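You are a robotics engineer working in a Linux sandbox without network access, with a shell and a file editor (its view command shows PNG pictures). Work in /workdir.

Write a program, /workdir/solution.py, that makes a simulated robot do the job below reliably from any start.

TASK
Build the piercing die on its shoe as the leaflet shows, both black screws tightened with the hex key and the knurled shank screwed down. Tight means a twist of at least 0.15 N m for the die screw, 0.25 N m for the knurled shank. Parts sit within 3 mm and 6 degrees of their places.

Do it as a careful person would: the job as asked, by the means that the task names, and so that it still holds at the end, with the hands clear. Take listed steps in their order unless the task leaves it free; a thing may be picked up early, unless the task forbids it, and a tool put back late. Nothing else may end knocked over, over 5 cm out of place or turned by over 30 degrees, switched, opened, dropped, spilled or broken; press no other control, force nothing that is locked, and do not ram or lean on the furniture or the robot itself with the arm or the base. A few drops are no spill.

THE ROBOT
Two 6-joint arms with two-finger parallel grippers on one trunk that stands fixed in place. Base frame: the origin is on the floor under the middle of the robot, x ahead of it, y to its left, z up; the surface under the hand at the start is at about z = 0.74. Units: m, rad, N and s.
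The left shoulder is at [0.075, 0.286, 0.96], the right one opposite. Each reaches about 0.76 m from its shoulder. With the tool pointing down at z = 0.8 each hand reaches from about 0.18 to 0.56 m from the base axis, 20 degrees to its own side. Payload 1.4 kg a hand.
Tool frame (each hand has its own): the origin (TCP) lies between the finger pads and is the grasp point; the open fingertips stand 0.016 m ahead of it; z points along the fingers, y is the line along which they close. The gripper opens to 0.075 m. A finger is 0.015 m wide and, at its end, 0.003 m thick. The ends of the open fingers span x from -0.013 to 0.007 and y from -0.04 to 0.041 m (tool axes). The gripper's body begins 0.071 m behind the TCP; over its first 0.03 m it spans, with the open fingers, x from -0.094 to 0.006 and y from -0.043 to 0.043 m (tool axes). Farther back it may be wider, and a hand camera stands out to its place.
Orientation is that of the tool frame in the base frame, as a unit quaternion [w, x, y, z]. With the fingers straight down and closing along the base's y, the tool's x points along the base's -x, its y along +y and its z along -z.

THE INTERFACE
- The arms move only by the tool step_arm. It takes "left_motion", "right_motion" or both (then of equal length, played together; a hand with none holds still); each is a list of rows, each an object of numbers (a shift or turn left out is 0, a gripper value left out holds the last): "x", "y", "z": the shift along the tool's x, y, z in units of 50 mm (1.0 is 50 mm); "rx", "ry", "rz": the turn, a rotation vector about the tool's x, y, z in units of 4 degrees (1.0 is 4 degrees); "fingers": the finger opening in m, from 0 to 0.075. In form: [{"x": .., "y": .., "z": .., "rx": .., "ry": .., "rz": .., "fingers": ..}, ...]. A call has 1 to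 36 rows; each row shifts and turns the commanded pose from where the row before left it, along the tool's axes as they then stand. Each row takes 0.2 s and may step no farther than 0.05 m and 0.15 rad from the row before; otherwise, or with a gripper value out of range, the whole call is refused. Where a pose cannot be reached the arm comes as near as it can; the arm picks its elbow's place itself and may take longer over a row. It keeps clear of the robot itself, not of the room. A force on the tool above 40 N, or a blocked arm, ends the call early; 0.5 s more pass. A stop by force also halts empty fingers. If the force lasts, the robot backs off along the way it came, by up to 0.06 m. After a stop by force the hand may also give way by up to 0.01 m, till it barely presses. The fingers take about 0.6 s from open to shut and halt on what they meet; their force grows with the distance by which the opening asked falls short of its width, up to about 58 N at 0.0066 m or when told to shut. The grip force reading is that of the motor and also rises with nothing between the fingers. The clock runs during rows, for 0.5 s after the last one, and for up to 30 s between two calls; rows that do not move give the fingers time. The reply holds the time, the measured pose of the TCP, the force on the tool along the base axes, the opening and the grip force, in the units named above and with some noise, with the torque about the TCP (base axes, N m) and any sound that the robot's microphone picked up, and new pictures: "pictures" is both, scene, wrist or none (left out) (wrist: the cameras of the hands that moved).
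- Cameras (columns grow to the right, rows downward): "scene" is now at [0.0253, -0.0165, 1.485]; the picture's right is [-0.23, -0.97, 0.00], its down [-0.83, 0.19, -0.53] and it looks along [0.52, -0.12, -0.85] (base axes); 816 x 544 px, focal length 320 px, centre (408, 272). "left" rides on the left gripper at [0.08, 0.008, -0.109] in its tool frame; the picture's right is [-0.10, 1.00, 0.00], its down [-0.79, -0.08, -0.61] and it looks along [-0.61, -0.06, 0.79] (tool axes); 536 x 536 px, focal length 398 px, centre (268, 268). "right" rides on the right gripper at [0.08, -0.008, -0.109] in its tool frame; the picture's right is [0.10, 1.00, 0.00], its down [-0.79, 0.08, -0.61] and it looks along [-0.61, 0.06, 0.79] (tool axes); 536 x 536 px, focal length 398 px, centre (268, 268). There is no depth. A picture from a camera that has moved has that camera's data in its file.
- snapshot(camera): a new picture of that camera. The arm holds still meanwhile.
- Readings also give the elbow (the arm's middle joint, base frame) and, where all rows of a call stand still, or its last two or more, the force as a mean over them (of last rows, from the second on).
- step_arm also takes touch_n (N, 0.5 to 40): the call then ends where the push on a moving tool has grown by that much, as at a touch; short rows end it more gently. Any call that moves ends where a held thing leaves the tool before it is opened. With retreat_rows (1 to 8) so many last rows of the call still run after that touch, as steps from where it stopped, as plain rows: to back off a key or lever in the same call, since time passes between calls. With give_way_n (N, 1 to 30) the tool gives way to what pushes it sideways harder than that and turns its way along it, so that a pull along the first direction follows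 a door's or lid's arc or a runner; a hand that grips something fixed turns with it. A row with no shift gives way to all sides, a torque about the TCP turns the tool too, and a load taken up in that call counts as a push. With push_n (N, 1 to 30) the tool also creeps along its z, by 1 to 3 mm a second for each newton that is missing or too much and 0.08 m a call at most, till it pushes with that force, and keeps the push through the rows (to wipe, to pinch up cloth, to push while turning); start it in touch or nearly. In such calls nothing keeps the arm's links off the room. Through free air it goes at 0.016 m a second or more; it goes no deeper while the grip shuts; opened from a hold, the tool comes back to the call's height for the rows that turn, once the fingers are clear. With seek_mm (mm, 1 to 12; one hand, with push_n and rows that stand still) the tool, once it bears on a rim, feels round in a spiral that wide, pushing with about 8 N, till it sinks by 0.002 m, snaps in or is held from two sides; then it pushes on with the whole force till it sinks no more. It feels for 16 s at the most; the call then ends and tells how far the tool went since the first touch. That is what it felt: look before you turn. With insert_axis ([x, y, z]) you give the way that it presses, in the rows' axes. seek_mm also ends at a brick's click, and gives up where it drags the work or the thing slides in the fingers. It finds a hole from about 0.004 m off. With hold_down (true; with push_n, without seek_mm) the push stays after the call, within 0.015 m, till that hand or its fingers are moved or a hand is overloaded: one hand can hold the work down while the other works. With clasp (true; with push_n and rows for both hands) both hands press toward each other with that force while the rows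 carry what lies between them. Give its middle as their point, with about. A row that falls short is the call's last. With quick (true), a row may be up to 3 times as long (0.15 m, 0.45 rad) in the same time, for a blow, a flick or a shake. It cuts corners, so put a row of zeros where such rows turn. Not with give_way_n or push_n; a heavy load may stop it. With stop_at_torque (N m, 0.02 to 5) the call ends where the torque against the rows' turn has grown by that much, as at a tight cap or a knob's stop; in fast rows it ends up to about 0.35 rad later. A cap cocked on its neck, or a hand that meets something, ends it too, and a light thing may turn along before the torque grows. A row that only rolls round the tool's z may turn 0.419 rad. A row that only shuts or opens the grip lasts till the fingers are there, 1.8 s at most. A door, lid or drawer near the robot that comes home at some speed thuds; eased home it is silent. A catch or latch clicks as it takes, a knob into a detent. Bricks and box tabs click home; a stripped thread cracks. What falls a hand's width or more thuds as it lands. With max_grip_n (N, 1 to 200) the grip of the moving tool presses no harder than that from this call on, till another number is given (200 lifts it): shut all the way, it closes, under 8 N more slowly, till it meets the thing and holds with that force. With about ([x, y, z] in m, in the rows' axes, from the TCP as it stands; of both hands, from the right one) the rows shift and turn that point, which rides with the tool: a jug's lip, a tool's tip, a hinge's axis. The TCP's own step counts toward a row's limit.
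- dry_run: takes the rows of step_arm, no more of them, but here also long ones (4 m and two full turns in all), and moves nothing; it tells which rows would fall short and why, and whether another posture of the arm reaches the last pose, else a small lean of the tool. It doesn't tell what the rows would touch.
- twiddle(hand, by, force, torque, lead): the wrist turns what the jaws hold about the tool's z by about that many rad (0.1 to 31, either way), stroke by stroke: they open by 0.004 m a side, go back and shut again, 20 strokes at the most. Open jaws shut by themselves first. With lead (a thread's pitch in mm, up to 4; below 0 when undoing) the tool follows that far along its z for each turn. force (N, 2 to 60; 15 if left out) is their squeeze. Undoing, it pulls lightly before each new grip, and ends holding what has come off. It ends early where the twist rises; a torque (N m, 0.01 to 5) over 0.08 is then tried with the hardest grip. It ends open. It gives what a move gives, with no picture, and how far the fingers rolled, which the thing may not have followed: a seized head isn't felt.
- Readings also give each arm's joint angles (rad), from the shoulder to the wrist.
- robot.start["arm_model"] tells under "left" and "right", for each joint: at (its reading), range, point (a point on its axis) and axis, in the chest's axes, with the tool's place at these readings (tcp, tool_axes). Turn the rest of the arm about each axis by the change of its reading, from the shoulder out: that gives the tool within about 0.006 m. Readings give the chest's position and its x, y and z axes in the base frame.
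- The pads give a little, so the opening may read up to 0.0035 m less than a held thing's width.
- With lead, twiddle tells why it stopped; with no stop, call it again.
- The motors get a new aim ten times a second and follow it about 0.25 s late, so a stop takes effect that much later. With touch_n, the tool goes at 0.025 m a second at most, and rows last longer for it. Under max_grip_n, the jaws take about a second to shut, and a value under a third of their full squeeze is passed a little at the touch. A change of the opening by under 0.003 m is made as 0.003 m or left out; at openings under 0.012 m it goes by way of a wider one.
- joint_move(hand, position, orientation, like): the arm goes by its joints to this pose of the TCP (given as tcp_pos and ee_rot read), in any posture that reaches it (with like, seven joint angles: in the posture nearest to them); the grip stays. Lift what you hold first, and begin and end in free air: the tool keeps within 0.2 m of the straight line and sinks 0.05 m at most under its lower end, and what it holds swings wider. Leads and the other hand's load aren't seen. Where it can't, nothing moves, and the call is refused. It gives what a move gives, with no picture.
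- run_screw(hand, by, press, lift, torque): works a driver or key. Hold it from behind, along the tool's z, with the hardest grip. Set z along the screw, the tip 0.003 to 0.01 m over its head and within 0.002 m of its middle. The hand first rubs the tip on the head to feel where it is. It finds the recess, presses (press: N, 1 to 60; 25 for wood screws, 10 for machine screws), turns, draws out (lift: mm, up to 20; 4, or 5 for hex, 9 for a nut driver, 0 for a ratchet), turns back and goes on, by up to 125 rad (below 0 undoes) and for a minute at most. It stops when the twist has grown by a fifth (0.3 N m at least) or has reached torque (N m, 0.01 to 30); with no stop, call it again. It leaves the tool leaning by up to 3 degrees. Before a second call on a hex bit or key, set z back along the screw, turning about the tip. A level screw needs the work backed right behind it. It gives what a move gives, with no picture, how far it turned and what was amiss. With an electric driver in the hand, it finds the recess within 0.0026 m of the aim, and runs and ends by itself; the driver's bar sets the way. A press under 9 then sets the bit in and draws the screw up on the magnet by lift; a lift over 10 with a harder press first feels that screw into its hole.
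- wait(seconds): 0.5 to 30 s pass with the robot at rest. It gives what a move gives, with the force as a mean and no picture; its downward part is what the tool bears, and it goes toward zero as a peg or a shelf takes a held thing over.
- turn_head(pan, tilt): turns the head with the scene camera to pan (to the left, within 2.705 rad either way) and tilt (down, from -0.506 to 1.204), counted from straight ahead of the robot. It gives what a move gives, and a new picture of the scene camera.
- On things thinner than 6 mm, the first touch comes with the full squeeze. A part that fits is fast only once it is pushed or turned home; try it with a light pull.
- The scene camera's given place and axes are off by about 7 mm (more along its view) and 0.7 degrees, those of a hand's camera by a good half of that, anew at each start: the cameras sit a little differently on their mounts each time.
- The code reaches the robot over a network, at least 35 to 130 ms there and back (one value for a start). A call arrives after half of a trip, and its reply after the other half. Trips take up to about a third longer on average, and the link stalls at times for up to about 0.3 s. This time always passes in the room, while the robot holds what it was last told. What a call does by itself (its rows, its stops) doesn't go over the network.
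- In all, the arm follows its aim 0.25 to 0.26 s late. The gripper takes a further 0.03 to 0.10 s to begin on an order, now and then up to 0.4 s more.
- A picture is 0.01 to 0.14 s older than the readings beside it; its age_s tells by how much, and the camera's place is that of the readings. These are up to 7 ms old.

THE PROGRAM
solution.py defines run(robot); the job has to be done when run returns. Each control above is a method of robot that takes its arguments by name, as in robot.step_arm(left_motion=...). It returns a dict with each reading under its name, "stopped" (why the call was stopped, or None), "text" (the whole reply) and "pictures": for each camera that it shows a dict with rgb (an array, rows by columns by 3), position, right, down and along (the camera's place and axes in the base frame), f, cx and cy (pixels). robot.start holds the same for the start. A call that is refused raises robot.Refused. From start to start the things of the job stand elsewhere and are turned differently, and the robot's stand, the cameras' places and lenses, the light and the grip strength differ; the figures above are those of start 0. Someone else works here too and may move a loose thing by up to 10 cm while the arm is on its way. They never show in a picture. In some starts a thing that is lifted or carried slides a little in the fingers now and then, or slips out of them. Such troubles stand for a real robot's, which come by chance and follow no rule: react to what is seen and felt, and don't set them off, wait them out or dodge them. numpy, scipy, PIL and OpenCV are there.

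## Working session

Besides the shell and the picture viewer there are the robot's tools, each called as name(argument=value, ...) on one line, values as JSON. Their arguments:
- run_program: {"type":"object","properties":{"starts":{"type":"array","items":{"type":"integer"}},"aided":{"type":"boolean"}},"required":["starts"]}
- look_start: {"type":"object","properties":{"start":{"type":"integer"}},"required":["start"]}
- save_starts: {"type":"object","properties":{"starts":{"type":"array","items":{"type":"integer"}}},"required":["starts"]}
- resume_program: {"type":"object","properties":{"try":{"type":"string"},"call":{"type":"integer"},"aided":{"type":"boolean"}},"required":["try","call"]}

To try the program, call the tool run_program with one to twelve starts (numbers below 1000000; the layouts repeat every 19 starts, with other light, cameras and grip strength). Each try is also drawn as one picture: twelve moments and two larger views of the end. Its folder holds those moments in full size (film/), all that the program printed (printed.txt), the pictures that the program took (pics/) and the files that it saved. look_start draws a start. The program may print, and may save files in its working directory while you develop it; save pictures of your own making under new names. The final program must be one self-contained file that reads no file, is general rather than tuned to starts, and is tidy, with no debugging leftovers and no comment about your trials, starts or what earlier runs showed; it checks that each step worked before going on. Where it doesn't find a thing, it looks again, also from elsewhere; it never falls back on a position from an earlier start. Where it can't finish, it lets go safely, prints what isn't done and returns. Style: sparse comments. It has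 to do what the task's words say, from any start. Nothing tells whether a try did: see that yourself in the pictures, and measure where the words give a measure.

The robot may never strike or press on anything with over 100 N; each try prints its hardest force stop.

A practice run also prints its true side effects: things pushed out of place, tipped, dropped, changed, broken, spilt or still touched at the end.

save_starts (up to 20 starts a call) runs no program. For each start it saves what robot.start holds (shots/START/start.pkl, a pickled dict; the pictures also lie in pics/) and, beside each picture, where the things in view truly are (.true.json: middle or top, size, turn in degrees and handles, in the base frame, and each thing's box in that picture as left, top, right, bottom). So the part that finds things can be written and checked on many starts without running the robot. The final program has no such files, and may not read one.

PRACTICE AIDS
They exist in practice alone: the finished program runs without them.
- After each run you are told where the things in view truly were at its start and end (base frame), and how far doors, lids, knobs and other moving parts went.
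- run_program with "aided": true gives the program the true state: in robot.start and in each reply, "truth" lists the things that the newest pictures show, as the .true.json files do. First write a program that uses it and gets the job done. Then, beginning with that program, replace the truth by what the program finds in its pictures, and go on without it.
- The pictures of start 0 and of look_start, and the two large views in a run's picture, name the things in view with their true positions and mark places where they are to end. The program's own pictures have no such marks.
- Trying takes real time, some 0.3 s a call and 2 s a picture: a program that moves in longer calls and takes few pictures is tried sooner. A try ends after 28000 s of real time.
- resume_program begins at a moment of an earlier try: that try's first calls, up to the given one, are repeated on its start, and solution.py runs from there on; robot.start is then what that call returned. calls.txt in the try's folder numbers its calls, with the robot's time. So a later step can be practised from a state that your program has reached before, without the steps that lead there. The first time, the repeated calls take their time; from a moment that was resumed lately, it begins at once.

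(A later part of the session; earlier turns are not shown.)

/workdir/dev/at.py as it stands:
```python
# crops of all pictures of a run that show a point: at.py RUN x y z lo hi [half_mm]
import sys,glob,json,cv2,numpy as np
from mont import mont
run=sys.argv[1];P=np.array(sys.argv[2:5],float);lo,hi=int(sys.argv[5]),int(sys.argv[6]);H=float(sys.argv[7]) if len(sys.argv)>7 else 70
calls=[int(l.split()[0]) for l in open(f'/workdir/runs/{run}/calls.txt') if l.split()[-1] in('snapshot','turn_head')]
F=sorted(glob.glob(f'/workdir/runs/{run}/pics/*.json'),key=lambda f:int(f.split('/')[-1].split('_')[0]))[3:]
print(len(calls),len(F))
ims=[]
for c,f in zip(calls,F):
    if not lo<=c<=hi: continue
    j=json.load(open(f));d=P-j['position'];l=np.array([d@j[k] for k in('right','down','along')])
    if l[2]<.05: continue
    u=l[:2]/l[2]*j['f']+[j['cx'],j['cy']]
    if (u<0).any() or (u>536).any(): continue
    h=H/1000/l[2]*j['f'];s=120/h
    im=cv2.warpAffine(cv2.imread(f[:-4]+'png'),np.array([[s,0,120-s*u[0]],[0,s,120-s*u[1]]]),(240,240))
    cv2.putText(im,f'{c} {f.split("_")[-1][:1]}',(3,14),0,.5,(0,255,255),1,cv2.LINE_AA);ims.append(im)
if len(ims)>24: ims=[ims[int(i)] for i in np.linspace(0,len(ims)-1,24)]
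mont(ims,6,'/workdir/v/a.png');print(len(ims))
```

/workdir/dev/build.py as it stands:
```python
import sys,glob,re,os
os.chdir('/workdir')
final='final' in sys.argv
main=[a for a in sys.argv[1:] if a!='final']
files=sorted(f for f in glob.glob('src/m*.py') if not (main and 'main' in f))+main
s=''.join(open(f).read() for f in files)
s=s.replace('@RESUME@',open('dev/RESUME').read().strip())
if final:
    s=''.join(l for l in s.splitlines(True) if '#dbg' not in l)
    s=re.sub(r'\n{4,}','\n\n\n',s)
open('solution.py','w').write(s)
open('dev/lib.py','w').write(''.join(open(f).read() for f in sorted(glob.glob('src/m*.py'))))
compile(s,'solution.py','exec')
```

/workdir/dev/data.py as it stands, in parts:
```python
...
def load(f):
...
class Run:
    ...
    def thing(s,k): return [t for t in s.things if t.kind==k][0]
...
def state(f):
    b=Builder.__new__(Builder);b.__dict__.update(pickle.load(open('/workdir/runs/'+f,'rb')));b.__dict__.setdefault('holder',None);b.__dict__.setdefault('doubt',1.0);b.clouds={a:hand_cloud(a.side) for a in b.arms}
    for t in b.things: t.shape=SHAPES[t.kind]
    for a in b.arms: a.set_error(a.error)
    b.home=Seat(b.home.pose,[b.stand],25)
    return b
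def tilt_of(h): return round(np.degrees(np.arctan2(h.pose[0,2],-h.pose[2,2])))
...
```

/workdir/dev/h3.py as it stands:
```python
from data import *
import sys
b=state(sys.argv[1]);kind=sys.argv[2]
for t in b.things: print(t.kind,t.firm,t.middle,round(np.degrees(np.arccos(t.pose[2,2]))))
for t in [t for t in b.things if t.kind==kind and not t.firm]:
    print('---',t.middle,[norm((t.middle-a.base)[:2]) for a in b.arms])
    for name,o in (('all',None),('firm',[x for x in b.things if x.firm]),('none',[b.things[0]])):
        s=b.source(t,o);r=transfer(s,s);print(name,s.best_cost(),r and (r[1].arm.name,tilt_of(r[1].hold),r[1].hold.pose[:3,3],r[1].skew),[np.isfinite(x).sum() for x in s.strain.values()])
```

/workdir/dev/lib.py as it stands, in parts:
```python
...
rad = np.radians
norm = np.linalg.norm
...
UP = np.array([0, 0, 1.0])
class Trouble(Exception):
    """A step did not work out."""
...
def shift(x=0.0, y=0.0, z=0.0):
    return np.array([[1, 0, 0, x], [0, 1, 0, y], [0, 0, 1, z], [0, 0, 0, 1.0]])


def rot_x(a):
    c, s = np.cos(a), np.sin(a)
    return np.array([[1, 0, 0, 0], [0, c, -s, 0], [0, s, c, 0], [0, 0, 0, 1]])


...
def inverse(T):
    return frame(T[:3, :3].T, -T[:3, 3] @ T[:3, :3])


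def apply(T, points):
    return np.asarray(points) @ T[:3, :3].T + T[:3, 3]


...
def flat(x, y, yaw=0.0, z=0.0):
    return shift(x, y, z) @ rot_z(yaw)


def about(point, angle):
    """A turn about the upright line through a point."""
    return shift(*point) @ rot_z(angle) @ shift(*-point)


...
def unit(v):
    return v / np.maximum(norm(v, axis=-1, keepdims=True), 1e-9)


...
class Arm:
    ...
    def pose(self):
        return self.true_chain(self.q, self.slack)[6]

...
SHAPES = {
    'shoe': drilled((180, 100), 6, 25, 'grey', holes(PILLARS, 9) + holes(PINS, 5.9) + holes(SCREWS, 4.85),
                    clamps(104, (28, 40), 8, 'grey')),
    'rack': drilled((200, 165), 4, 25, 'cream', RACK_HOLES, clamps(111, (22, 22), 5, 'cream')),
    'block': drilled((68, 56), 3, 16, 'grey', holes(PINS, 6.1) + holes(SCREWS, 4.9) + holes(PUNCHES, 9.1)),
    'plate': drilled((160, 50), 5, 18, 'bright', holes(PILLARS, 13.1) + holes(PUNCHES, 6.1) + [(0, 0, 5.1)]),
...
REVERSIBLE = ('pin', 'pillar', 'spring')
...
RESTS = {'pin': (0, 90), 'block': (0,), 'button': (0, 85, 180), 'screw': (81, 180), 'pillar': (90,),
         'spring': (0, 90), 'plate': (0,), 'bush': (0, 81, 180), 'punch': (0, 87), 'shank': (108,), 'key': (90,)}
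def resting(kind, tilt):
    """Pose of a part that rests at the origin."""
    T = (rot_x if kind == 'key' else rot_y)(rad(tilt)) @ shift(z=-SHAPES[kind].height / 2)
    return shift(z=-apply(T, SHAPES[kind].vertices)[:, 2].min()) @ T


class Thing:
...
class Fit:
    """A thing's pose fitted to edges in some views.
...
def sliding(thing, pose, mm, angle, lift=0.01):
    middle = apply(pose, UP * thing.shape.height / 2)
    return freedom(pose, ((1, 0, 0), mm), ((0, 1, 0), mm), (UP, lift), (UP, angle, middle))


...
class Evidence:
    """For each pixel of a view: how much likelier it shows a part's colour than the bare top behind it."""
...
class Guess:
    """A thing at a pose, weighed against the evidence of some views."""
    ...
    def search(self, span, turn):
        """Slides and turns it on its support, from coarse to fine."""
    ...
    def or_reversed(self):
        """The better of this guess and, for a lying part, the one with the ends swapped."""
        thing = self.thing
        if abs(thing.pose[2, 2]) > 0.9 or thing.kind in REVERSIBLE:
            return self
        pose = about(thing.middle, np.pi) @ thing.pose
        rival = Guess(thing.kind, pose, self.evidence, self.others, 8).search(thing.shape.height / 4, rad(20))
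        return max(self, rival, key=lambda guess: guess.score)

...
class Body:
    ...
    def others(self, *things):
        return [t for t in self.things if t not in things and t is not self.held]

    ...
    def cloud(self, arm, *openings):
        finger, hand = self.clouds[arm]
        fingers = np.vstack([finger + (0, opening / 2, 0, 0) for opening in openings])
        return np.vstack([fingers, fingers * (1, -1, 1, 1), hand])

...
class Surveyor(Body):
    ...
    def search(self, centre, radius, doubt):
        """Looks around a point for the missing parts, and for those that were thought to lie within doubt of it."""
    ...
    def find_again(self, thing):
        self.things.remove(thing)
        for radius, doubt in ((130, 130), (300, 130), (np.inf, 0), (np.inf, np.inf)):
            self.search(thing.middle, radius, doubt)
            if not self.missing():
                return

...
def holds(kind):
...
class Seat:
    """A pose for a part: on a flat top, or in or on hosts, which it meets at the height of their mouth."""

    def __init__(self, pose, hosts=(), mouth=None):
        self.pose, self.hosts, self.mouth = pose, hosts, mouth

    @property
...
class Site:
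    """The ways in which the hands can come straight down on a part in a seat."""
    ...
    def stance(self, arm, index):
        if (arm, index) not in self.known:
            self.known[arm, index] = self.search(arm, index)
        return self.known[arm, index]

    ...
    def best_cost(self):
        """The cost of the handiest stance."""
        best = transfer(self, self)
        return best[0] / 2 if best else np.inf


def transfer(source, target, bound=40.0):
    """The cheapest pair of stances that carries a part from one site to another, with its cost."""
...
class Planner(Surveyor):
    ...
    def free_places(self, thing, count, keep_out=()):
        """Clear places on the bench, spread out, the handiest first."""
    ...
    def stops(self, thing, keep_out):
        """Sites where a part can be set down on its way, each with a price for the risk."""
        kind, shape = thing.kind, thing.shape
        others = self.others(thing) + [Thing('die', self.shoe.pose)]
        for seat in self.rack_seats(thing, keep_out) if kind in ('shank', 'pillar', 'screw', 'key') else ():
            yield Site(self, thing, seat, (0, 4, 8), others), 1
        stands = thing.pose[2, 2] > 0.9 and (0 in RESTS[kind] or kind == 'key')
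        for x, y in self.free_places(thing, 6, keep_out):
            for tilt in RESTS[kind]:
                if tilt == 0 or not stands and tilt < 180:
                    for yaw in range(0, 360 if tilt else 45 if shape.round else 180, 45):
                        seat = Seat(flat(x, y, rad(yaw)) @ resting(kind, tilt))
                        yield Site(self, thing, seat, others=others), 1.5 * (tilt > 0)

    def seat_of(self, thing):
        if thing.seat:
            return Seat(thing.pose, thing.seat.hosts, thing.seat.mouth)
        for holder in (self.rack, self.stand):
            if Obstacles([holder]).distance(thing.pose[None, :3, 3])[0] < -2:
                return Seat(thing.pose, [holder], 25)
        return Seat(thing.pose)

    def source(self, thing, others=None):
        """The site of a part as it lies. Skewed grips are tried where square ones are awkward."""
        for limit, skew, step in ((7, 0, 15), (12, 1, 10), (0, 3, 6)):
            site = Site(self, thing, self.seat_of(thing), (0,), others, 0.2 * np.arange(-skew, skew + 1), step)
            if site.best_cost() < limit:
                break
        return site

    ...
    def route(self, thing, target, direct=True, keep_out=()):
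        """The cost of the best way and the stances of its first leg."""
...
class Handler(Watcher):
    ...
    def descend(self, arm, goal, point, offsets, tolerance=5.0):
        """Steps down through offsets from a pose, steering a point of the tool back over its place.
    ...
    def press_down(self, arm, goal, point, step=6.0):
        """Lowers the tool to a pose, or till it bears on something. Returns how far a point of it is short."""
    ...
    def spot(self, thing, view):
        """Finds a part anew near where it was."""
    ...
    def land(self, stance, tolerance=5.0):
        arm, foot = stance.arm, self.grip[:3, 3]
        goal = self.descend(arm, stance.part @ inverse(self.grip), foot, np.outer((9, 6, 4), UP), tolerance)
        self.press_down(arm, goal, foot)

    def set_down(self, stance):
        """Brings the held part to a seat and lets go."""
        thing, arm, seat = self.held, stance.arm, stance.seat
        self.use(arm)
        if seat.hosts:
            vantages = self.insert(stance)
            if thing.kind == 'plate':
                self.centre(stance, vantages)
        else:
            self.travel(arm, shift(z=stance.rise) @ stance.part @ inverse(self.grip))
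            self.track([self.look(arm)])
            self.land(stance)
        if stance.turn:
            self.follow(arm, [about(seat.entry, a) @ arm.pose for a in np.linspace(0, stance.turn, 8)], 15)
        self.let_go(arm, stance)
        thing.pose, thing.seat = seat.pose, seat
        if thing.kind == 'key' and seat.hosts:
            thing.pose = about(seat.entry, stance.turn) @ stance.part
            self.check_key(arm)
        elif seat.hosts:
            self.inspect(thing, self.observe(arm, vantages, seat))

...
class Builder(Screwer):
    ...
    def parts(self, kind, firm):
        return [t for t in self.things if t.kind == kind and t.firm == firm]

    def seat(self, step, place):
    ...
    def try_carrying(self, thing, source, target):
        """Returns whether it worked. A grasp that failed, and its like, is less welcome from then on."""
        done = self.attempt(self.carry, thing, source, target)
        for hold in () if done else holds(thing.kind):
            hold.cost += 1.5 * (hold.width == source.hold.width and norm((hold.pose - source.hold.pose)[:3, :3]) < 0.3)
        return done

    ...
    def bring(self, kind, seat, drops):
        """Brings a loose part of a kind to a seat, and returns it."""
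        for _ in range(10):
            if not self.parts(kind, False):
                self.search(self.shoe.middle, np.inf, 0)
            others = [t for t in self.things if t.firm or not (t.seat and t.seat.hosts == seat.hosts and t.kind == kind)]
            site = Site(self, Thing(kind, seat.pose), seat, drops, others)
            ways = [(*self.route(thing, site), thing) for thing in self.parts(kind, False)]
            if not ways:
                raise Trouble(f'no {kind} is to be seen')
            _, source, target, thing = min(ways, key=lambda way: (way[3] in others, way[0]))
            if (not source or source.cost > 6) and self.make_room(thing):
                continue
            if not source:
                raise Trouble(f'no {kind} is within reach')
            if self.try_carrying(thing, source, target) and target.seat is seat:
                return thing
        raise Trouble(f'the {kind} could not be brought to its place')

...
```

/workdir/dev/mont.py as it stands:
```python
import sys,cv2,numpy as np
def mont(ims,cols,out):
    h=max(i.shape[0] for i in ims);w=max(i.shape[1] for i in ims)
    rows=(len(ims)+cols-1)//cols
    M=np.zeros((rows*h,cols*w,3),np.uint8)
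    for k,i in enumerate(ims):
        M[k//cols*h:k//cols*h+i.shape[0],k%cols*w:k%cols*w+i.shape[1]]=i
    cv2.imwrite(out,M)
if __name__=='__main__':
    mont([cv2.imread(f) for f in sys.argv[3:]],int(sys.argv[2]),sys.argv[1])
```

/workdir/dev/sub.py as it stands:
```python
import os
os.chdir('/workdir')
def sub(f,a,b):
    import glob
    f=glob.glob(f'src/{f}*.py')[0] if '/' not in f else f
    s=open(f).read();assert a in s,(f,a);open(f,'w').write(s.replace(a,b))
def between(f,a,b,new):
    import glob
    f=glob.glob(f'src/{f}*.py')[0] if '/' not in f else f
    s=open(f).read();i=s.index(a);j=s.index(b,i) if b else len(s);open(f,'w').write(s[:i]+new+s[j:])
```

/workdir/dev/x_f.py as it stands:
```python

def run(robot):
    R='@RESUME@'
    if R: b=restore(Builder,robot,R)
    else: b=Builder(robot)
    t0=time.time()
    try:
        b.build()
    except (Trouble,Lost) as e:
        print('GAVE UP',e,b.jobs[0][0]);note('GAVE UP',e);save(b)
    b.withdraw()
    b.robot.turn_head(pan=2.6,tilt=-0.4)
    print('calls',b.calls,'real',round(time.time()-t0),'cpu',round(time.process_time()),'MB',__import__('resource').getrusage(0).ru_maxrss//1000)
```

```bash
cd /workdir/dev; export OMP_NUM_THREADS=1 OPENBLAS_NUM_THREADS=1; sed -i 's/np.arccos(t.pose\[2,2\])/np.arccos(np.clip(t.pose[2,2],-1,1))/' h3.py; python h3.py 063_start112/state1662.pkl bush | tail -14; python at.py 063_start101 0.73 0.242 0.752 0 400 35; cat > h4.py <<'E'
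from data import *
import sys
b=state(sys.argv[1]);kind=sys.argv[2]
t=[t for t in b.things if t.kind==kind and not t.firm][0]
_,m,(step,place)=b.jobs[0];seat=b.seat(step,place)
target=Site(b,Thing(kind,seat.pose),seat,step[4],b.others(t));src=b.source(t)
print('target',target.best_cost(),'direct',transfer(src,target))
for site,risk in b.stops(t,()):
    f=transfer(src,site);s=transfer(site,target)
    print(site.seat.pose[:3,3],round(site.seat.pose[2,2],2),round(site.best_cost(),1),f and (round(f[0],1),tilt_of(f[1].hold)),s and (round(s[0],1),tilt_of(s[1].hold)))
print(b.route(t,target)[0])
E
python h4.py 063_start101/state383.pkl button | head -30
```

```text
pillar True [411.37 -57.31  60.5 ] 0
pillar True [407.07  58.61  60.5 ] 0
punch False [513.63  90.13  23.5 ] 0
pin True [426.36  24.3   22.5 ] 0
pin True [392.09 -23.    22.5 ] 0
punch False [598.22 318.84  23.5 ] 0
screw True [428.06 -21.67  34.5 ] 0
screw True [390.38  22.97  34.5 ] 0
spring True [407.07  58.61  50.  ] 0
bush False [ 650.25 -352.79   13.5 ] 180
--- [ 650.25 -352.79   13.5 ] [np.float64(880.0754184419054), np.float64(592.6075123152176)]
all 1.9233758110393522 ('right', -144, array([ 5.25,  0.  , -2.78]), np.float64(0.0)) [np.int64(0), np.int64(847)]
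firm 1.5743244998299475 ('right', -144, array([ 5.25,  0.  , -2.78]), np.float64(0.0)) [np.int64(0), np.int64(847)]
none 1.5743244998299475 ('right', -144, array([ 5.25,  0.  , -2.78]), np.float64(0.0)) [np.int64(0), np.int64(847)]
87 87
24
target 2.5641411967733996 direct None
[345.  -5.   0.] 1.0 1.2 None (np.float64(3.9), 0)
[332.55  -5.     8.02] 0.09 1.2 None (np.float64(12.6), 64)
[336.19 -13.81   8.02] 0.09 1.1 None (np.float64(5.7), 60)
[345.   -17.45   8.02] 0.09 1.1 None (np.float64(5.6), -48)
[353.81 -13.81   8.02] 0.09 1.1 None (np.float64(5.2), 52)
[357.45  -5.     8.02] 0.09 1.1 None (np.float64(13.7), -56)
[353.81   3.81   8.02] 0.09 1.1 None (np.float64(5.2), 52)
[345.     7.45   8.02] 0.09 1.1 None (np.float64(5.3), -48)
[336.19   3.81   8.02] 0.09 1.1 None (np.float64(5.5), 60)
[330. -80.   0.] 1.0 1.2 None (np.float64(3.9), 0)
[317.55 -80.     8.02] 0.09 1.2 None (np.float64(5.8), 64)
[321.19 -88.81   8.02] 0.09 1.1 None (np.float64(5.2), 56)
[330.   -92.45   8.02] 0.09 1.1 None (np.float64(5.5), 56)
[338.81 -88.81   8.02] 0.09 1.1 None (np.float64(5.2), 56)
[342.45 -80.     8.02] 0.09 1.1 None (np.float64(7.8), 64)
[338.81 -71.19   8.02] 0.09 1.1 None (np.float64(5.7), -48)
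[330.   -67.55   8.02] 0.09 1.1 None (np.float64(5.4), -48)
[321.19 -71.19   8.02] 0.09 1.1 None (np.float64(5.3), 56)
[ 330. -155.    0.] 1.0 1.2 None (np.float64(3.9), 0)
[ 317.55 -155.      8.02] 0.09 1.2 None (np.float64(5.7), 64)
[ 321.19 -163.81    8.02] 0.09 1.2 None (np.float64(5.6), 56)
[ 330.   -167.45    8.02] 0.09 1.2 None (np.float64(5.2), 52)
[ 338.81 -163.81    8.02] 0.09 1.1 None (np.float64(5.2), 56)
[ 342.45 -155.      8.02] 0.09 1.1 None (np.float64(6.8), 64)
[ 338.81 -146.19    8.02] 0.09 1.1 None (np.float64(6.5), -48)
[ 330.   -142.55    8.02] 0.09 1.1 None (np.float64(5.3), 52)
[ 321.19 -146.19    8.02] 0.09 1.2 None (np.float64(5.7), 64)
[390.  55.   0.] 1.0 1.2 None (np.float64(4.0), 16)
[377.55  55.     8.02] 0.09 1.3 None (np.float64(10.7), 64)
```

View /workdir/v/a.png

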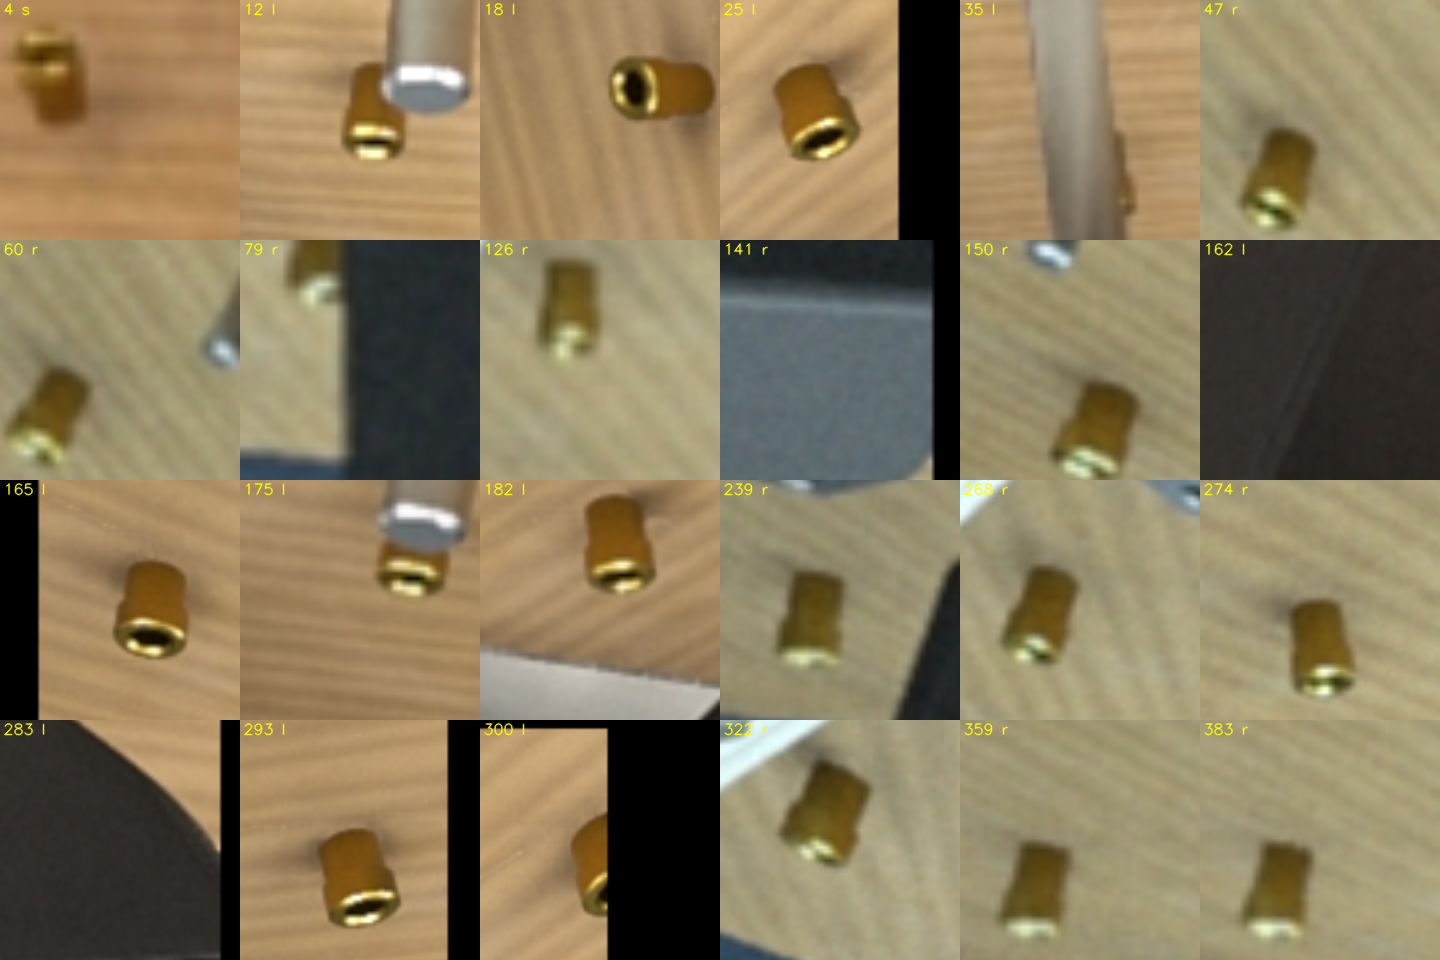

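```bash
cd /workdir/dev; export OMP_NUM_THREADS=1 OPENBLAS_NUM_THREADS=1; cat > h5.py <<'E'
from data import *
import sys
b=state(sys.argv[1]);kind=sys.argv[2]
t=[t for t in b.things if t.kind==kind and not t.firm][0]
src=b.source(t);S=[s for s,_ in b.stops(t,())][1:9]
for i,h in enumerate(holds(kind)):
    a=[arm for arm in b.arms if src.stance(arm,i)]
    if a: print(tilt_of(h),h.pinch,h.width,round(h.cost,1),a[0].name,round(src.stance(a[0],i).cost,1),[(int(np.isfinite(s.strain[a[0]][i]).sum()),bool(s.stance(a[0],i))) for s in S])
E
python h5.py 063_start101/state383.pkl button | head -40; python h5.py 063_start112/state1662.pkl bush | head -60
```

```text
-128 (4, 0, 14) 16.0 2.8 left 2.4 [(2, False), (5, False), (0, False), (0, False), (0, False), (6, False), (0, False), (0, False)]
-128 (4, 0, 14) 16.0 3.4 left 2.2 [(2, False), (5, False), (0, False), (0, False), (0, False), (6, False), (1, False), (0, False)]
-128 (3, 0, 13) 16.0 2.2 left 2.3 [(2, False), (5, False), (0, False), (0, False), (0, False), (6, False), (0, False), (0, False)]
-128 (1.5, 0, 11) 16.0 1.2 left 2.5 [(2, False), (5, False), (0, False), (0, False), (0, False), (6, False), (0, False), (0, False)]
-152 (4, 0, 14) 30.0 4.3 right 5.6 [(7, False), (0, False), (0, False), (6, False), (0, False), (0, False), (0, False), (1, False)]
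-152 (3, 0, 13) 30.0 2.8 right 6.5 [(7, False), (0, False), (0, False), (6, False), (0, False), (0, False), (0, False), (1, False)]
-144 (4, 0, 14) 30.0 4.3 right 4.3 [(7, False), (0, False), (0, False), (6, False), (0, False), (0, False), (0, False), (4, False)]
-144 (3, 0, 13) 30.0 2.8 right 8.0 [(7, False), (0, False), (0, False), (6, False), (0, False), (0, False), (0, False), (4, False)]
-136 (4, 0, 14) 30.0 4.0 right 1.5 [(7, False), (0, False), (0, False), (7, False), (0, False), (0, False), (0, False), (5, False)]
-136 (3, 0, 13) 30.0 2.7 right 9.1 [(7, False), (0, False), (0, False), (7, False), (0, False), (0, False), (0, False), (5, False)]
-152 (4, 0, 14) 24.0 2.8 right 4.1 [(7, False), (0, False), (0, False), (6, False), (0, False), (0, False), (0, False), (0, False)]
-152 (3, 0, 13) 24.0 1.8 right 4.0 [(7, False), (0, False), (0, False), (6, False), (0, False), (0, False), (0, False), (0, False)]
-152 (4, 0, 14) 24.0 3.2 right 3.9 [(7, False), (0, False), (0, False), (6, False), (0, False), (0, False), (0, False), (0, False)]
-152 (3, 0, 13) 24.0 2.1 right 3.6 [(7, False), (0, False), (0, False), (6, False), (0, False), (0, False), (0, False), (0, False)]
-152 (1.5, 0, 11) 24.0 1.2 right 3.8 [(7, False), (0, False), (0, False), (6, False), (0, False), (0, False), (0, False), (0, False)]
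-144 (4, 0, 14) 24.0 2.8 right 1.3 [(7, False), (0, False), (0, False), (6, False), (0, False), (0, False), (0, False), (4, False)]
-144 (3, 0, 13) 24.0 1.8 right 1.4 [(7, False), (0, False), (0, False), (6, False), (0, False), (0, False), (0, False), (4, False)]
-144 (4, 0, 14) 24.0 3.2 right 1.1 [(7, False), (0, False), (0, False), (6, False), (0, False), (0, False), (0, False), (4, False)]
-144 (3, 0, 13) 24.0 2.1 right 1.2 [(7, False), (0, False), (0, False), (6, False), (0, False), (0, False), (0, False), (4, False)]
-144 (1.5, 0, 11) 24.0 1.2 right 1.3 [(7, False), (0, False), (0, False), (6, False), (0, False), (0, False), (0, False), (4, False)]
-136 (4, 0, 14) 24.0 2.7 right 1.4 [(7, False), (0, False), (0, False), (6, False), (0, False), (0, False), (0, False), (5, False)]
-136 (3, 0, 13) 24.0 1.7 right 1.5 [(7, False), (0, False), (0, False), (6, False), (0, False), (0, False), (0, False), (5, False)]
-136 (4, 0, 14) 24.0 3.1 right 1.3 [(7, False), (0, False), (0, False), (6, False), (0, False), (0, False), (0, False), (5, False)]
-136 (3, 0, 13) 24.0 2.1 right 1.4 [(7, False), (0, False), (0, False), (6, False), (0, False), (0, False), (0, False), (5, False)]
-136 (1.5, 0, 11) 24.0 1.1 right 1.5 [(7, False), (0, False), (0, False), (6, False), (0, False), (0, False), (0, False), (5, False)]
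-128 (4, 0, 14) 24.0 2.7 right 2.1 [(7, False), (0, False), (0, False), (7, False), (2, False), (0, False), (0, False), (6, False)]
-128 (3, 0, 13) 24.0 1.7 right 2.5 [(7, False), (0, False), (0, False), (7, False), (2, False), (0, False), (0, False), (6, False)]
-128 (4, 0, 14) 24.0 3.1 right 1.7 [(7, False), (0, False), (1, False), (7, False), (2, False), (0, False), (0, False), (6, False)]
-128 (3, 0, 13) 24.0 2.1 right 1.9 [(7, False), (0, False), (1, False), (7, False), (2, False), (0, False), (0, False), (6, False)]
-128 (1.5, 0, 11) 24.0 1.1 right 2.5 [(7, False), (0, False), (0, False), (7, False), (2, False), (0, False), (0, False), (6, False)]
```

```bash
cd /workdir/dev; export OMP_NUM_THREADS=1 OPENBLAS_NUM_THREADS=1; cat f1.py | head -30; grep -h "part b[u]" ../runs/06*/notes.txt ../runs/05[7-9]*/notes.txt | awk '{print $2, $(NF-3)}' | sort | uniq -c; cat > h6.py <<'E'
from data import *
import sys
out=[]
for d in sorted(glob.glob('/workdir/runs/06[23]*')):
    for f in sorted(glob.glob(d+'/shots/*spot.pkl')):
        s=pickle.load(open(f,'rb'));t=s['things'][0]
        if t.kind not in('button','bush') or abs(t.pose[2,2])<.9: continue
        v=s['view'];A=[o for o in s['all'] if not(o.kind==t.kind and norm(o.middle-t.middle)<12)]
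        for o in A+[t]: o.shape=SHAPES[o.kind]
        ev=[Evidence(v,s['bench'],[o for o in A if o.firm or o.kind=='key'])];r=[]
        for T in (t.pose,t.pose@shift(z=t.shape.height)@rot_x(np.pi)):
            g=Guess(t.kind,T,ev,A).search(4,0);F=Fit([v],t,g.thing.pose,sliding(t,g.thing.pose,1.5,.05,.5),A,(4,3,2,2));r+=[g.score,F.share,F.count]
        e=v.pose[:3,3]-t.middle
        print(f[14:26],f[-17:-13],t.kind,round(t.pose[2,2]),'score',round(r[0]),round(r[3]),'share',round(r[1],2),round(r[4],2),r[2],r[5],'elev',round(np.degrees(np.arcsin(unit(e)[2]))),round(norm(e)))
E
python h6.py
```

```text
from data import *
import lib
lib.note=lambda *a:None
def loadshots(run,call,tag='track'):
    D=[pickle.load(open(f,'rb')) for f in sorted(glob.glob(f'/workdir/runs/{run}/shots/{call:04d}_*_{tag}.pkl'))]
    held=D[0]['held'];V=[d['view'] for d in D];V[0].carries=held
    return V,held,[t for t in D[0]['all'] if t is not held],D[0]['grip']
if __name__=='__main__':
  rnd=np.random.default_rng(0)
  V,held,others,grip=loadshots(sys.argv[1],int(sys.argv[2]));arm=V[0].arm;tool=V[0].pose@inverse(arm.eye)
  print(grip[:3,3],np.degrees(untwist(grip@DOWN)[3:]))
  best=None
  for a in range(-40,41,8):
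    g=shift(z=10)@rot_y(rad(a))@shift(z=-10)@grip
    slip=adjoint(inverse(g)@shift(z=8))@np.diag([1.5,.5,1.5,.006,.025,.006])
    f=wide_fit(V,held,tool@g,2*slip,others,rnd);P=f.poses[0]
    print(a,round(f.share,2),f.count,np.degrees(np.arccos(P[2,2])).round(),(inverse(tool)@P)[:3,3])
    if best is None or f.share>best.share: best=f
  mont([overlay(v,[Thing(held.kind,T)],Thing(held.kind,T).middle,60,5) for v,T in zip(V,best.poses)],2,'/workdir/v/a.png')
     98 bush 0
      1 bush 180
     90 button 0
      1 button 180
      3 button 85
062_start77/ 0293 button 1 score 981 897 share 0.62 0.4 115 86 elev 63 168
062_start77/ 0333 button 1 score 1043 869 share 0.5 0.26 101 68 elev 51 208
062_start77/ 0336 button 1 score 1208 1050 share 0.73 0.32 131 88 elev 27 161
062_start77/ 1531 bush 1 score -2531 -2589 share 0.09 0.1 149 115 elev 62 172
062_start77/ 1562 bush 1 score 2068 1650 share 0.64 0.28 162 119 elev 49 166
062_start77/ 1600 bush 1 score 1996 1578 share 0.55 0.26 164 121 elev 50 163
062_start78/ 0301 button 1 score 1027 913 share 0.63 0.36 114 84 elev 61 172
062_start78/ 1274 bush 1 score 1936 1757 share 0.55 0.26 150 118 elev 62 168
062_start78/ 1311 bush 1 score 1830 1260 share 0.72 0.43 92 65 elev 68 300
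062_start78/ 1314 bush 1 score 0 0 share 0.0 0.0 0 0 elev 69 176
062_start80/ 0306 button 1 score 978 943 share 0.58 0.38 118 86 elev 61 166
062_start80/ 0345 button 1 score 1095 955 share 0.6 0.33 89 57 elev 47 247
062_start80/ 0348 button 1 score 1200 1000 share 0.66 0.29 134 92 elev 28 154
062_start80/ 1434 bush 1 score 2126 1614 share 0.61 0.25 152 118 elev 61 167
062_start80/ 1470 bush 1 score 2081 1534 share 0.67 0.32 88 53 elev 42 373
062_start80/ 1473 bush 1 score 1695 1378 share 0.64 0.3 113 122 elev 14 151
062_start86/ 0373 button 1 score 1017 896 share 0.59 0.35 119 89 elev 63 162
062_start86/ 0408 button 1 score 955 886 share 0.49 0.31 118 86 elev 63 166
062_start86/ 1735 bush 1 score 1877 1501 share 0.58 0.29 146 121 elev 69 166
062_start86/ 1770 bush 1 score 1901 1519 share 0.5 0.17 179 126 elev 36 154
062_start88/ 0298 button 1 score 908 832 share 0.61 0.35 115 84 elev 62 169
062_start88/ 0329 button 1 score 1256 1049 share 0.6 0.41 127 88 elev 33 163
062_start88/ 1546 bush 1 score 2008 1556 share 0.63 0.3 121 80 elev 48 235
062_start88/ 1550 bush 1 score -2055 -2390 share 0.15 0.09 181 130 elev 26 156
062_start88/ 1604 bush 1 score 1899 1455 share 0.78 0.38 91 56 elev 45 344
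062_start88/ 1608 bush 1 score 1763 1395 share 0.69 0.29 180 119 elev 22 157
062_start88/ 1707 bush 1 score 2037 1625 share 0.61 0.31 104 65 elev 42 297
062_start88/ 1710 bush 1 score 1877 1472 share 0.75 0.22 179 120 elev 22 160
062_start90/ 0298 button 1 score 871 784 share 0.49 0.38 112 84 elev 68 170
062_start90/ 0332 button 1 score 819 730 share 0.45 0.39 111 84 elev 68 171
062_start90/ 1246 bush 1 score 1913 1701 share 0.61 0.29 152 117 elev 61 169
062_start90/ 1283 bush 1 score 1696 1326 share 0.59 0.27 177 124 elev 34 158
063_start101 0344 button 1 score 1250 959 share 0.55 0.35 124 84 elev 34 169
063_start102 0290 button 1 score 926 873 share 0.56 0.41 117 88 elev 63 165
063_start102 0326 button 1 score 936 887 share 0.59 0.44 118 88 elev 62 164
063_start102 1477 bush 1 score 2035 1597 share 0.63 0.31 152 121 elev 63 164
063_start102 1522 bush 1 score 2086 1606 share 0.56 0.34 100 65 elev 54 298
063_start102 1526 bush 1 score 2051 1601 share 0.68 0.34 176 121 elev 29 161
063_start103 0282 button 1 score 978 893 share 0.56 0.35 115 85 elev 61 170
063_start103 0319 button 1 score 1143 995 share 0.5 0.4 125 88 elev 42 163
063_start103 1534 bush 1 score 1832 1540 share 0.6 0.17 164 120 elev 50 164
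063_start103 1572 bush 1 score 1872 1346 share 0.55 0.28 177 125 elev 37 157
063_start104 0277 button 1 score -1450 -1489 share 0.01 0.02 140 102 elev 37 148
063_start104 0315 button 1 score 1094 944 share 0.53 0.31 101 67 elev 49 212
063_start104 0319 button 1 score 1179 1047 share 0.69 0.42 137 91 elev 19 152
063_start104 0350 button 1 score 1064 925 share 0.66 0.43 79 49 elev 54 283
063_start104 0354 button 1 score 1202 1087 share 0.64 0.42 139 92 elev 21 151
063_start104 1659 bush 1 score 1912 1660 share 0.62 0.32 144 120 elev 70 167
063_start104 1699 bush 1 score 1922 1383 share 0.61 0.26 180 128 elev 38 154
063_start106 0365 button 1 score 944 904 share 0.53 0.33 118 88 elev 62 165
063_start106 0398 button 1 score 762 692 share 0.59 0.28 113 86 elev 69 167
063_start106 1538 bush 1 score 2103 1629 share 0.55 0.31 152 118 elev 62 167
063_start106 1575 bush 1 score 1720 1446 share 0.68 0.27 145 120 elev 70 167
063_start111 0351 button 1 score 989 910 share 0.62 0.34 112 80 elev 61 176
063_start111 0383 button 1 score 965 859 share 0.6 0.36 113 83 elev 62 175
063_start111 1583 bush 1 score 1998 1659 share 0.63 0.29 147 114 elev 62 175
063_start111 1619 bush 1 score 1957 1650 share 0.61 0.35 140 113 elev 69 177
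063_start112 0282 button 1 score 1006 947 share 0.6 0.33 115 84 elev 61 169
063_start112 0315 button 1 score 920 875 share 0.56 0.29 115 85 elev 62 169
063_start112 1569 bush 1 score 1907 1714 share 0.6 0.3 151 118 elev 62 169
063_start112 1606 bush 1 score 1874 1380 share 0.56 0.27 166 118 elev 42 167
063_start98/ 0295 button 1 score 844 787 share 0.54 0.42 113 86 elev 69 167
063_start98/ 0332 button 1 score 877 736 share 0.51 0.38 113 86 elev 69 167
063_start98/ 1146 bush 1 score 2117 1632 share 0.63 0.24 152 120 elev 63 165
063_start98/ 1182 bush 1 score 1789 1406 share 0.61 0.27 94 74 elev 47 226
063_start98/ 1185 bush 1 score 2111 1699 share 0.66 0.23 113 125 elev 17 149
```

```bash
cd /workdir && PYTHONPATH=dev python - <<'E'
from sub import *
sub('m4d_', '''        """The better of this guess and, for a lying part, the one with the ends swapped."""
        thing = self.thing
        if abs(thing.pose[2, 2]) > 0.9 or thing.kind in REVERSIBLE:
            return self
        pose = about(thing.middle, np.pi) @ thing.pose
''','''        """The better of this guess and the one with the part's ends swapped, where it can rest so."""
        thing, stands = self.thing, abs(self.thing.pose[2, 2]) > 0.9
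        if thing.kind in REVERSIBLE or stands and not {0, 180} < set(RESTS[thing.kind]):
            return self
        pose = thing.pose @ shift(z=thing.shape.height) @ rot_x(np.pi) if stands else about(thing.middle, np.pi) @ thing.pose
''')
sub('m7_', '''        stands = thing.pose[2, 2] > 0.9 and (0 in RESTS[kind] or kind == 'key')
''','''        stands = thing.pose[2, 2] > 0.9 and (0 in RESTS[kind] or kind == 'key')
        drops = (0, 4, 8) if thing.pose[2, 2] < -0.9 and kind not in REVERSIBLE else (0,)
''')
sub('m7_', "yield Site(self, thing, seat, others=others), 1.5 * (tilt > 0)", "yield Site(self, thing, seat, drops if tilt else (0,), others), 1.5 * (tilt > 0)")
sub('m8_', '''        arm, foot = stance.arm, self.grip[:3, 3]
        goal = self.descend(arm, stance.part @ inverse(self.grip), foot, np.outer((9, 6, 4), UP), tolerance)
        self.press_down(arm, goal, foot)
''','''        arm, foot, goal = stance.arm, self.grip[:3, 3], shift(z=stance.drop) @ stance.part @ inverse(self.grip)
        self.press_down(arm, self.descend(arm, goal, foot, np.outer((9, 6, 4), UP), tolerance), foot)
''')
E
python dev/build.py dev/x_common.py dev/x_f.py; cd dev; export OMP_NUM_THREADS=1 OPENBLAS_NUM_THREADS=1; python h4.py 063_start101/state383.pkl button | sed -n '1,11p;$p'; python h4.py 063_start112/state1662.pkl bush | sed -n '1,11p;$p'
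```

```text
target 2.5641411967733996 direct None
[345.  -5.   0.] 1.0 1.2 None (np.float64(3.9), 0)
[332.55  -5.     8.02] 0.09 1.2 None (np.float64(9.2), 64)
[336.19 -13.81   8.02] 0.09 1.1 None (np.float64(5.7), 60)
[345.   -17.45   8.02] 0.09 1.1 None (np.float64(5.6), -48)
[353.81 -13.81   8.02] 0.09 1.1 None (np.float64(5.2), 52)
[357.45  -5.     8.02] 0.09 1.1 None (np.float64(13.7), -56)
[353.81   3.81   8.02] 0.09 1.1 None (np.float64(5.2), 52)
[345.     7.45   8.02] 0.09 1.1 None (np.float64(5.3), -48)
[336.19   3.81   8.02] 0.09 1.1 None (np.float64(5.5), 60)
[330. -80.   0.] 1.0 1.2 None (np.float64(3.9), 0)
18.931984726758586
target 2.390186687896991 direct None
[255. -35.   0.] 1.0 1.2 None (np.float64(3.7), 0)
[241.67 -35.    11.91] 0.16 1.2 None (np.float64(6.0), 72)
[245.57 -44.43  11.91] 0.16 1.2 None (np.float64(5.5), 60)
[255.   -48.33  11.91] 0.16 1.0 None (np.float64(5.2), -48)
[264.43 -44.43  11.91] 0.16 1.0 None (np.float64(16.8), 80)
[268.33 -35.    11.91] 0.16 1.1 None None
[264.43 -25.57  11.91] 0.16 1.0 None None
[255.   -21.67  11.91] 0.16 1.0 None (np.float64(5.5), -48)
[245.57 -25.57  11.91] 0.16 1.2 None (np.float64(5.2), 56)
[255.  40.   0.] 1.0 1.2 None (np.float64(3.7), 0)
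90.0
```

```bash
cd /workdir/dev; export OMP_NUM_THREADS=1 OPENBLAS_NUM_THREADS=1; python h4.py 063_start101/state383.pkl button | grep -v " None (\|None None"; cat > h7.py <<'E'
from data import *
import sys
b=state(sys.argv[1]);kind=sys.argv[2]
t=[t for t in b.things if t.kind==kind and not t.firm][0]
src=b.source(t);S=[s for s,_ in b.stops(t,())]
a=b.arms[int(sys.argv[3])]
for i,h in enumerate(holds(kind)):
    if src.stance(a,i) and h.cost<3:
        out=[]
        for s in S[1:18]:
            if s.seat.pose[2,2]>.9: continue
            k=np.argmin(s.strain[a][i])
            if np.isfinite(s.strain[a][i,k]):
                c=b.cloud(a,h.width+4,h.width);T=s.tools[i,k];z=apply(T,c[:,:3])[:,2]-c[:,3];out.append((round(np.degrees(np.arccos(-T[2,2]))),round(z.min(),1),c[z.argmin(),:3].round().tolist()))
        print(tilt_of(h),h.pinch,h.width,round(h.cost,1),out[:3])
E
python h7.py 063_start112/state1662.pkl bush 1 | sed 's/np.float64//g'
```

```text
target 2.5641411967733996 direct None
[381.19  46.19   8.02] 0.09 1.1 (np.float64(7.2), -128) (np.float64(7.2), -48)
18.931984726758586
-152 (3, 0, 13) 30.0 2.8 [(71, (-54.0), [-81.0, -33.0, -70.0]), (71, (-54.0), [-81.0, -33.0, -70.0]), (75, (-65.7), [-81.0, 33.0, -70.0])]
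-144 (3, 0, 13) 30.0 2.8 [(63, (-38.8), [-81.0, -33.0, -70.0]), (63, (-38.8), [-81.0, -33.0, -70.0]), (63, (-38.8), [-81.0, -33.0, -70.0])]
-136 (3, 0, 13) 30.0 2.7 [(55, (-23.0), [-88.0, 38.0, -55.0]), (55, (-23.0), [-88.0, 38.0, -55.0]), (55, (-23.0), [-88.0, 38.0, -55.0])]
-152 (4, 0, 14) 24.0 2.8 [(71, (-56.5), [-81.0, -33.0, -70.0]), (71, (-56.5), [-81.0, -33.0, -70.0]), (71, (-56.5), [-81.0, -33.0, -70.0])]
-152 (3, 0, 13) 24.0 1.8 [(71, (-55.9), [-81.0, -33.0, -70.0]), (71, (-55.9), [-81.0, -33.0, -70.0]), (71, (-55.9), [-81.0, -33.0, -70.0])]
-152 (3, 0, 13) 24.0 2.1 [(71, (-56.4), [-81.0, -33.0, -70.0]), (71, (-56.4), [-81.0, -33.0, -70.0]), (71, (-56.4), [-81.0, -33.0, -70.0])]
-152 (1.5, 0, 11) 24.0 1.2 [(71, (-55.6), [-81.0, -33.0, -70.0]), (71, (-55.6), [-81.0, -33.0, -70.0]), (71, (-55.6), [-81.0, -33.0, -70.0])]
-144 (4, 0, 14) 24.0 2.8 [(63, (-41.1), [-81.0, -33.0, -70.0]), (63, (-41.1), [-81.0, -33.0, -70.0]), (63, (-44.9), [-81.0, 33.0, -70.0])]
-144 (3, 0, 13) 24.0 1.8 [(63, (-40.7), [-81.0, -33.0, -70.0]), (63, (-40.7), [-81.0, -33.0, -70.0]), (63, (-44.5), [-81.0, 33.0, -70.0])]
-144 (3, 0, 13) 24.0 2.1 [(63, (-41.1), [-81.0, -33.0, -70.0]), (63, (-41.1), [-81.0, -33.0, -70.0]), (63, (-45.0), [-81.0, 33.0, -70.0])]
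-144 (1.5, 0, 11) 24.0 1.2 [(63, (-40.7), [-81.0, -33.0, -70.0]), (63, (-40.7), [-81.0, -33.0, -70.0]), (63, (-44.5), [-81.0, 33.0, -70.0])]
-136 (4, 0, 14) 24.0 2.7 [(55, (-25.1), [-88.0, 35.0, -55.0]), (55, (-25.1), [-88.0, 35.0, -55.0]), (55, (-25.1), [-88.0, 35.0, -55.0])]
-136 (3, 0, 13) 24.0 1.7 [(55, (-24.9), [-88.0, 35.0, -55.0]), (55, (-24.9), [-88.0, 35.0, -55.0]), (55, (-24.9), [-88.0, 35.0, -55.0])]
-136 (3, 0, 13) 24.0 2.1 [(55, (-25.3), [-88.0, 35.0, -55.0]), (55, (-25.3), [-88.0, 35.0, -55.0]), (55, (-25.3), [-88.0, 35.0, -55.0])]
-136 (1.5, 0, 11) 24.0 1.1 [(55, (-25.2), [-88.0, 35.0, -55.0]), (55, (-25.2), [-88.0, 35.0, -55.0]), (55, (-25.2), [-88.0, 35.0, -55.0])]
-128 (4, 0, 14) 24.0 2.7 [(47, (-9.5), [-88.0, 35.0, -55.0]), (47, (-9.5), [-88.0, 35.0, -55.0]), (55, (-26.5), [-88.0, -35.0, -55.0])]
-128 (3, 0, 13) 24.0 1.7 [(47, (-9.5), [-88.0, 35.0, -55.0]), (47, (-9.5), [-88.0, 35.0, -55.0]), (49, (-18.4), [-88.0, -35.0, -55.0])]
-128 (3, 0, 13) 24.0 2.1 [(47, (-10.0), [-88.0, 35.0, -55.0]), (55, (-26.9), [-88.0, 35.0, -55.0]), (47, (-10.0), [-88.0, 35.0, -55.0])]
-128 (1.5, 0, 11) 24.0 1.1 [(47, (-10.2), [-88.0, 35.0, -55.0]), (47, (-10.2), [-88.0, 35.0, -55.0]), (55, (-27.1), [-88.0, -35.0, -55.0])]
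```

```bash
cd /workdir && PYTHONPATH=dev python - <<'E'
from sub import *
between('m7_', "        stands = thing.pose[2, 2] > 0.9 and (0 in RESTS[kind]", "    def seat_of(", '''        stands = thing.pose[2, 2] > 0.9 and (0 in RESTS[kind] or kind == 'key')
        on_head = thing.pose[2, 2] < -0.9 and kind not in REVERSIBLE
        for (x, y), tilt in product(self.free_places(thing, 6, keep_out), RESTS[kind]):
            if tilt == 0 or not stands and tilt < 180:
                topples = on_head and tilt > 0  # the hand cannot lean far enough to lay it flat
                for yaw in range(0, 360 if tilt else 45 if shape.round else 180, 45):
                    seat = Seat(flat(x, y, rad(yaw)) @ resting(kind, tilt + 18 * topples), topples=topples)
                    yield Site(self, thing, seat, others=others), 1.5 * (tilt > 0)

''')
sub('m7_', '''    def __init__(self, pose, hosts=(), mouth=None):
        self.pose, self.hosts, self.mouth = pose, hosts, mouth
''', '''    topples = False  #dbg
    def __init__(self, pose, hosts=(), mouth=None, topples=False):
        self.pose, self.hosts, self.mouth, self.topples = pose, hosts, mouth, topples
''')
sub('m8_', '''        arm, foot, goal = stance.arm, self.grip[:3, 3], shift(z=stance.drop) @ stance.part @ inverse(self.grip)
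        self.press_down(arm, self.descend(arm, goal, foot, np.outer((9, 6, 4), UP), tolerance), foot)
''','''        arm, foot = stance.arm, self.grip[:3, 3]
        goal = self.descend(arm, stance.part @ inverse(self.grip), foot, np.outer((9, 6, 4), UP), tolerance)
        self.press_down(arm, goal, foot)
''')
sub('m8_', '''        thing.pose, thing.seat = seat.pose, seat
        if thing.kind == 'key' and seat.hosts:
''','''        thing.pose, thing.seat = seat.pose, seat
        if seat.topples:
            self.find_again(thing)
        elif thing.kind == 'key' and seat.hosts:
''')
sub('m9_build', '''        for _ in range(10):
            if not self.parts(kind, False):''','''        checked = False
        for _ in range(12):
            if not self.parts(kind, False):''')
sub('m9_build', '''            if not source:
                raise Trouble(f'no {kind} is within reach')
            if self.try_carrying(thing, source, target) and target.seat is seat:
''','''            if not source and checked:
                raise Trouble(f'no {kind} is within reach')
            if not source:
                self.find_again(thing)
                checked = True
            elif self.try_carrying(thing, source, target) and target.seat is seat:
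''')
E
python dev/build.py dev/x_common.py dev/x_f.py; cd dev; export OMP_NUM_THREADS=1 OPENBLAS_NUM_THREADS=1; (python h4.py 063_start101/state383.pkl button | grep -v " None (\|None None" | tail -8;  python h4.py 063_start112/state1662.pkl bush | grep -v " None (\|None None"|tail -8) | sed 's/np.float64//g'
```

```text
[390.    42.82  14.75] -0.22 1.0 ((5.7), -128) ((15.1), -56)
[390.    67.18  14.75] -0.22 1.1 ((11.5), -128) ((11.4), -56)
[392.82 -50.    14.75] -0.22 1.3 ((12.0), -128) None
[396.39 -58.61  14.75] -0.22 1.2 ((4.9), -128) ((14.9), -56)
[405.   -37.82  14.75] -0.22 1.0 ((12.6), -128) ((7.8), 64)
[ 317.82 -230.     14.75] -0.22 1.2 ((9.6), -128) None
[ 338.61 -221.39   14.75] -0.22 1.1 ((7.1), -128) ((14.5), -56)
17.634311385443496
[ 343.33 -170.     18.95] -0.16 0.9 ((4.8), -128) ((7.5), 80)
[ 330.   -156.67   18.95] -0.16 0.9 ((4.9), -128) ((6.1), 64)
[ 320.57 -160.57   18.95] -0.16 1.1 ((4.4), -128) ((6.0), 64)
[ 390.   -228.33   18.95] -0.16 1.1 ((3.6), -136) ((6.7), 80)
[ 399.43 -224.43   18.95] -0.16 0.9 ((5.3), -128) ((6.0), 64)
[ 399.43 -205.57   18.95] -0.16 0.9 ((6.6), -128) ((7.6), -48)
[ 380.57 -205.57   18.95] -0.16 1.2 ((3.7), -136) ((6.6), 80)
14.500665824157325
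```

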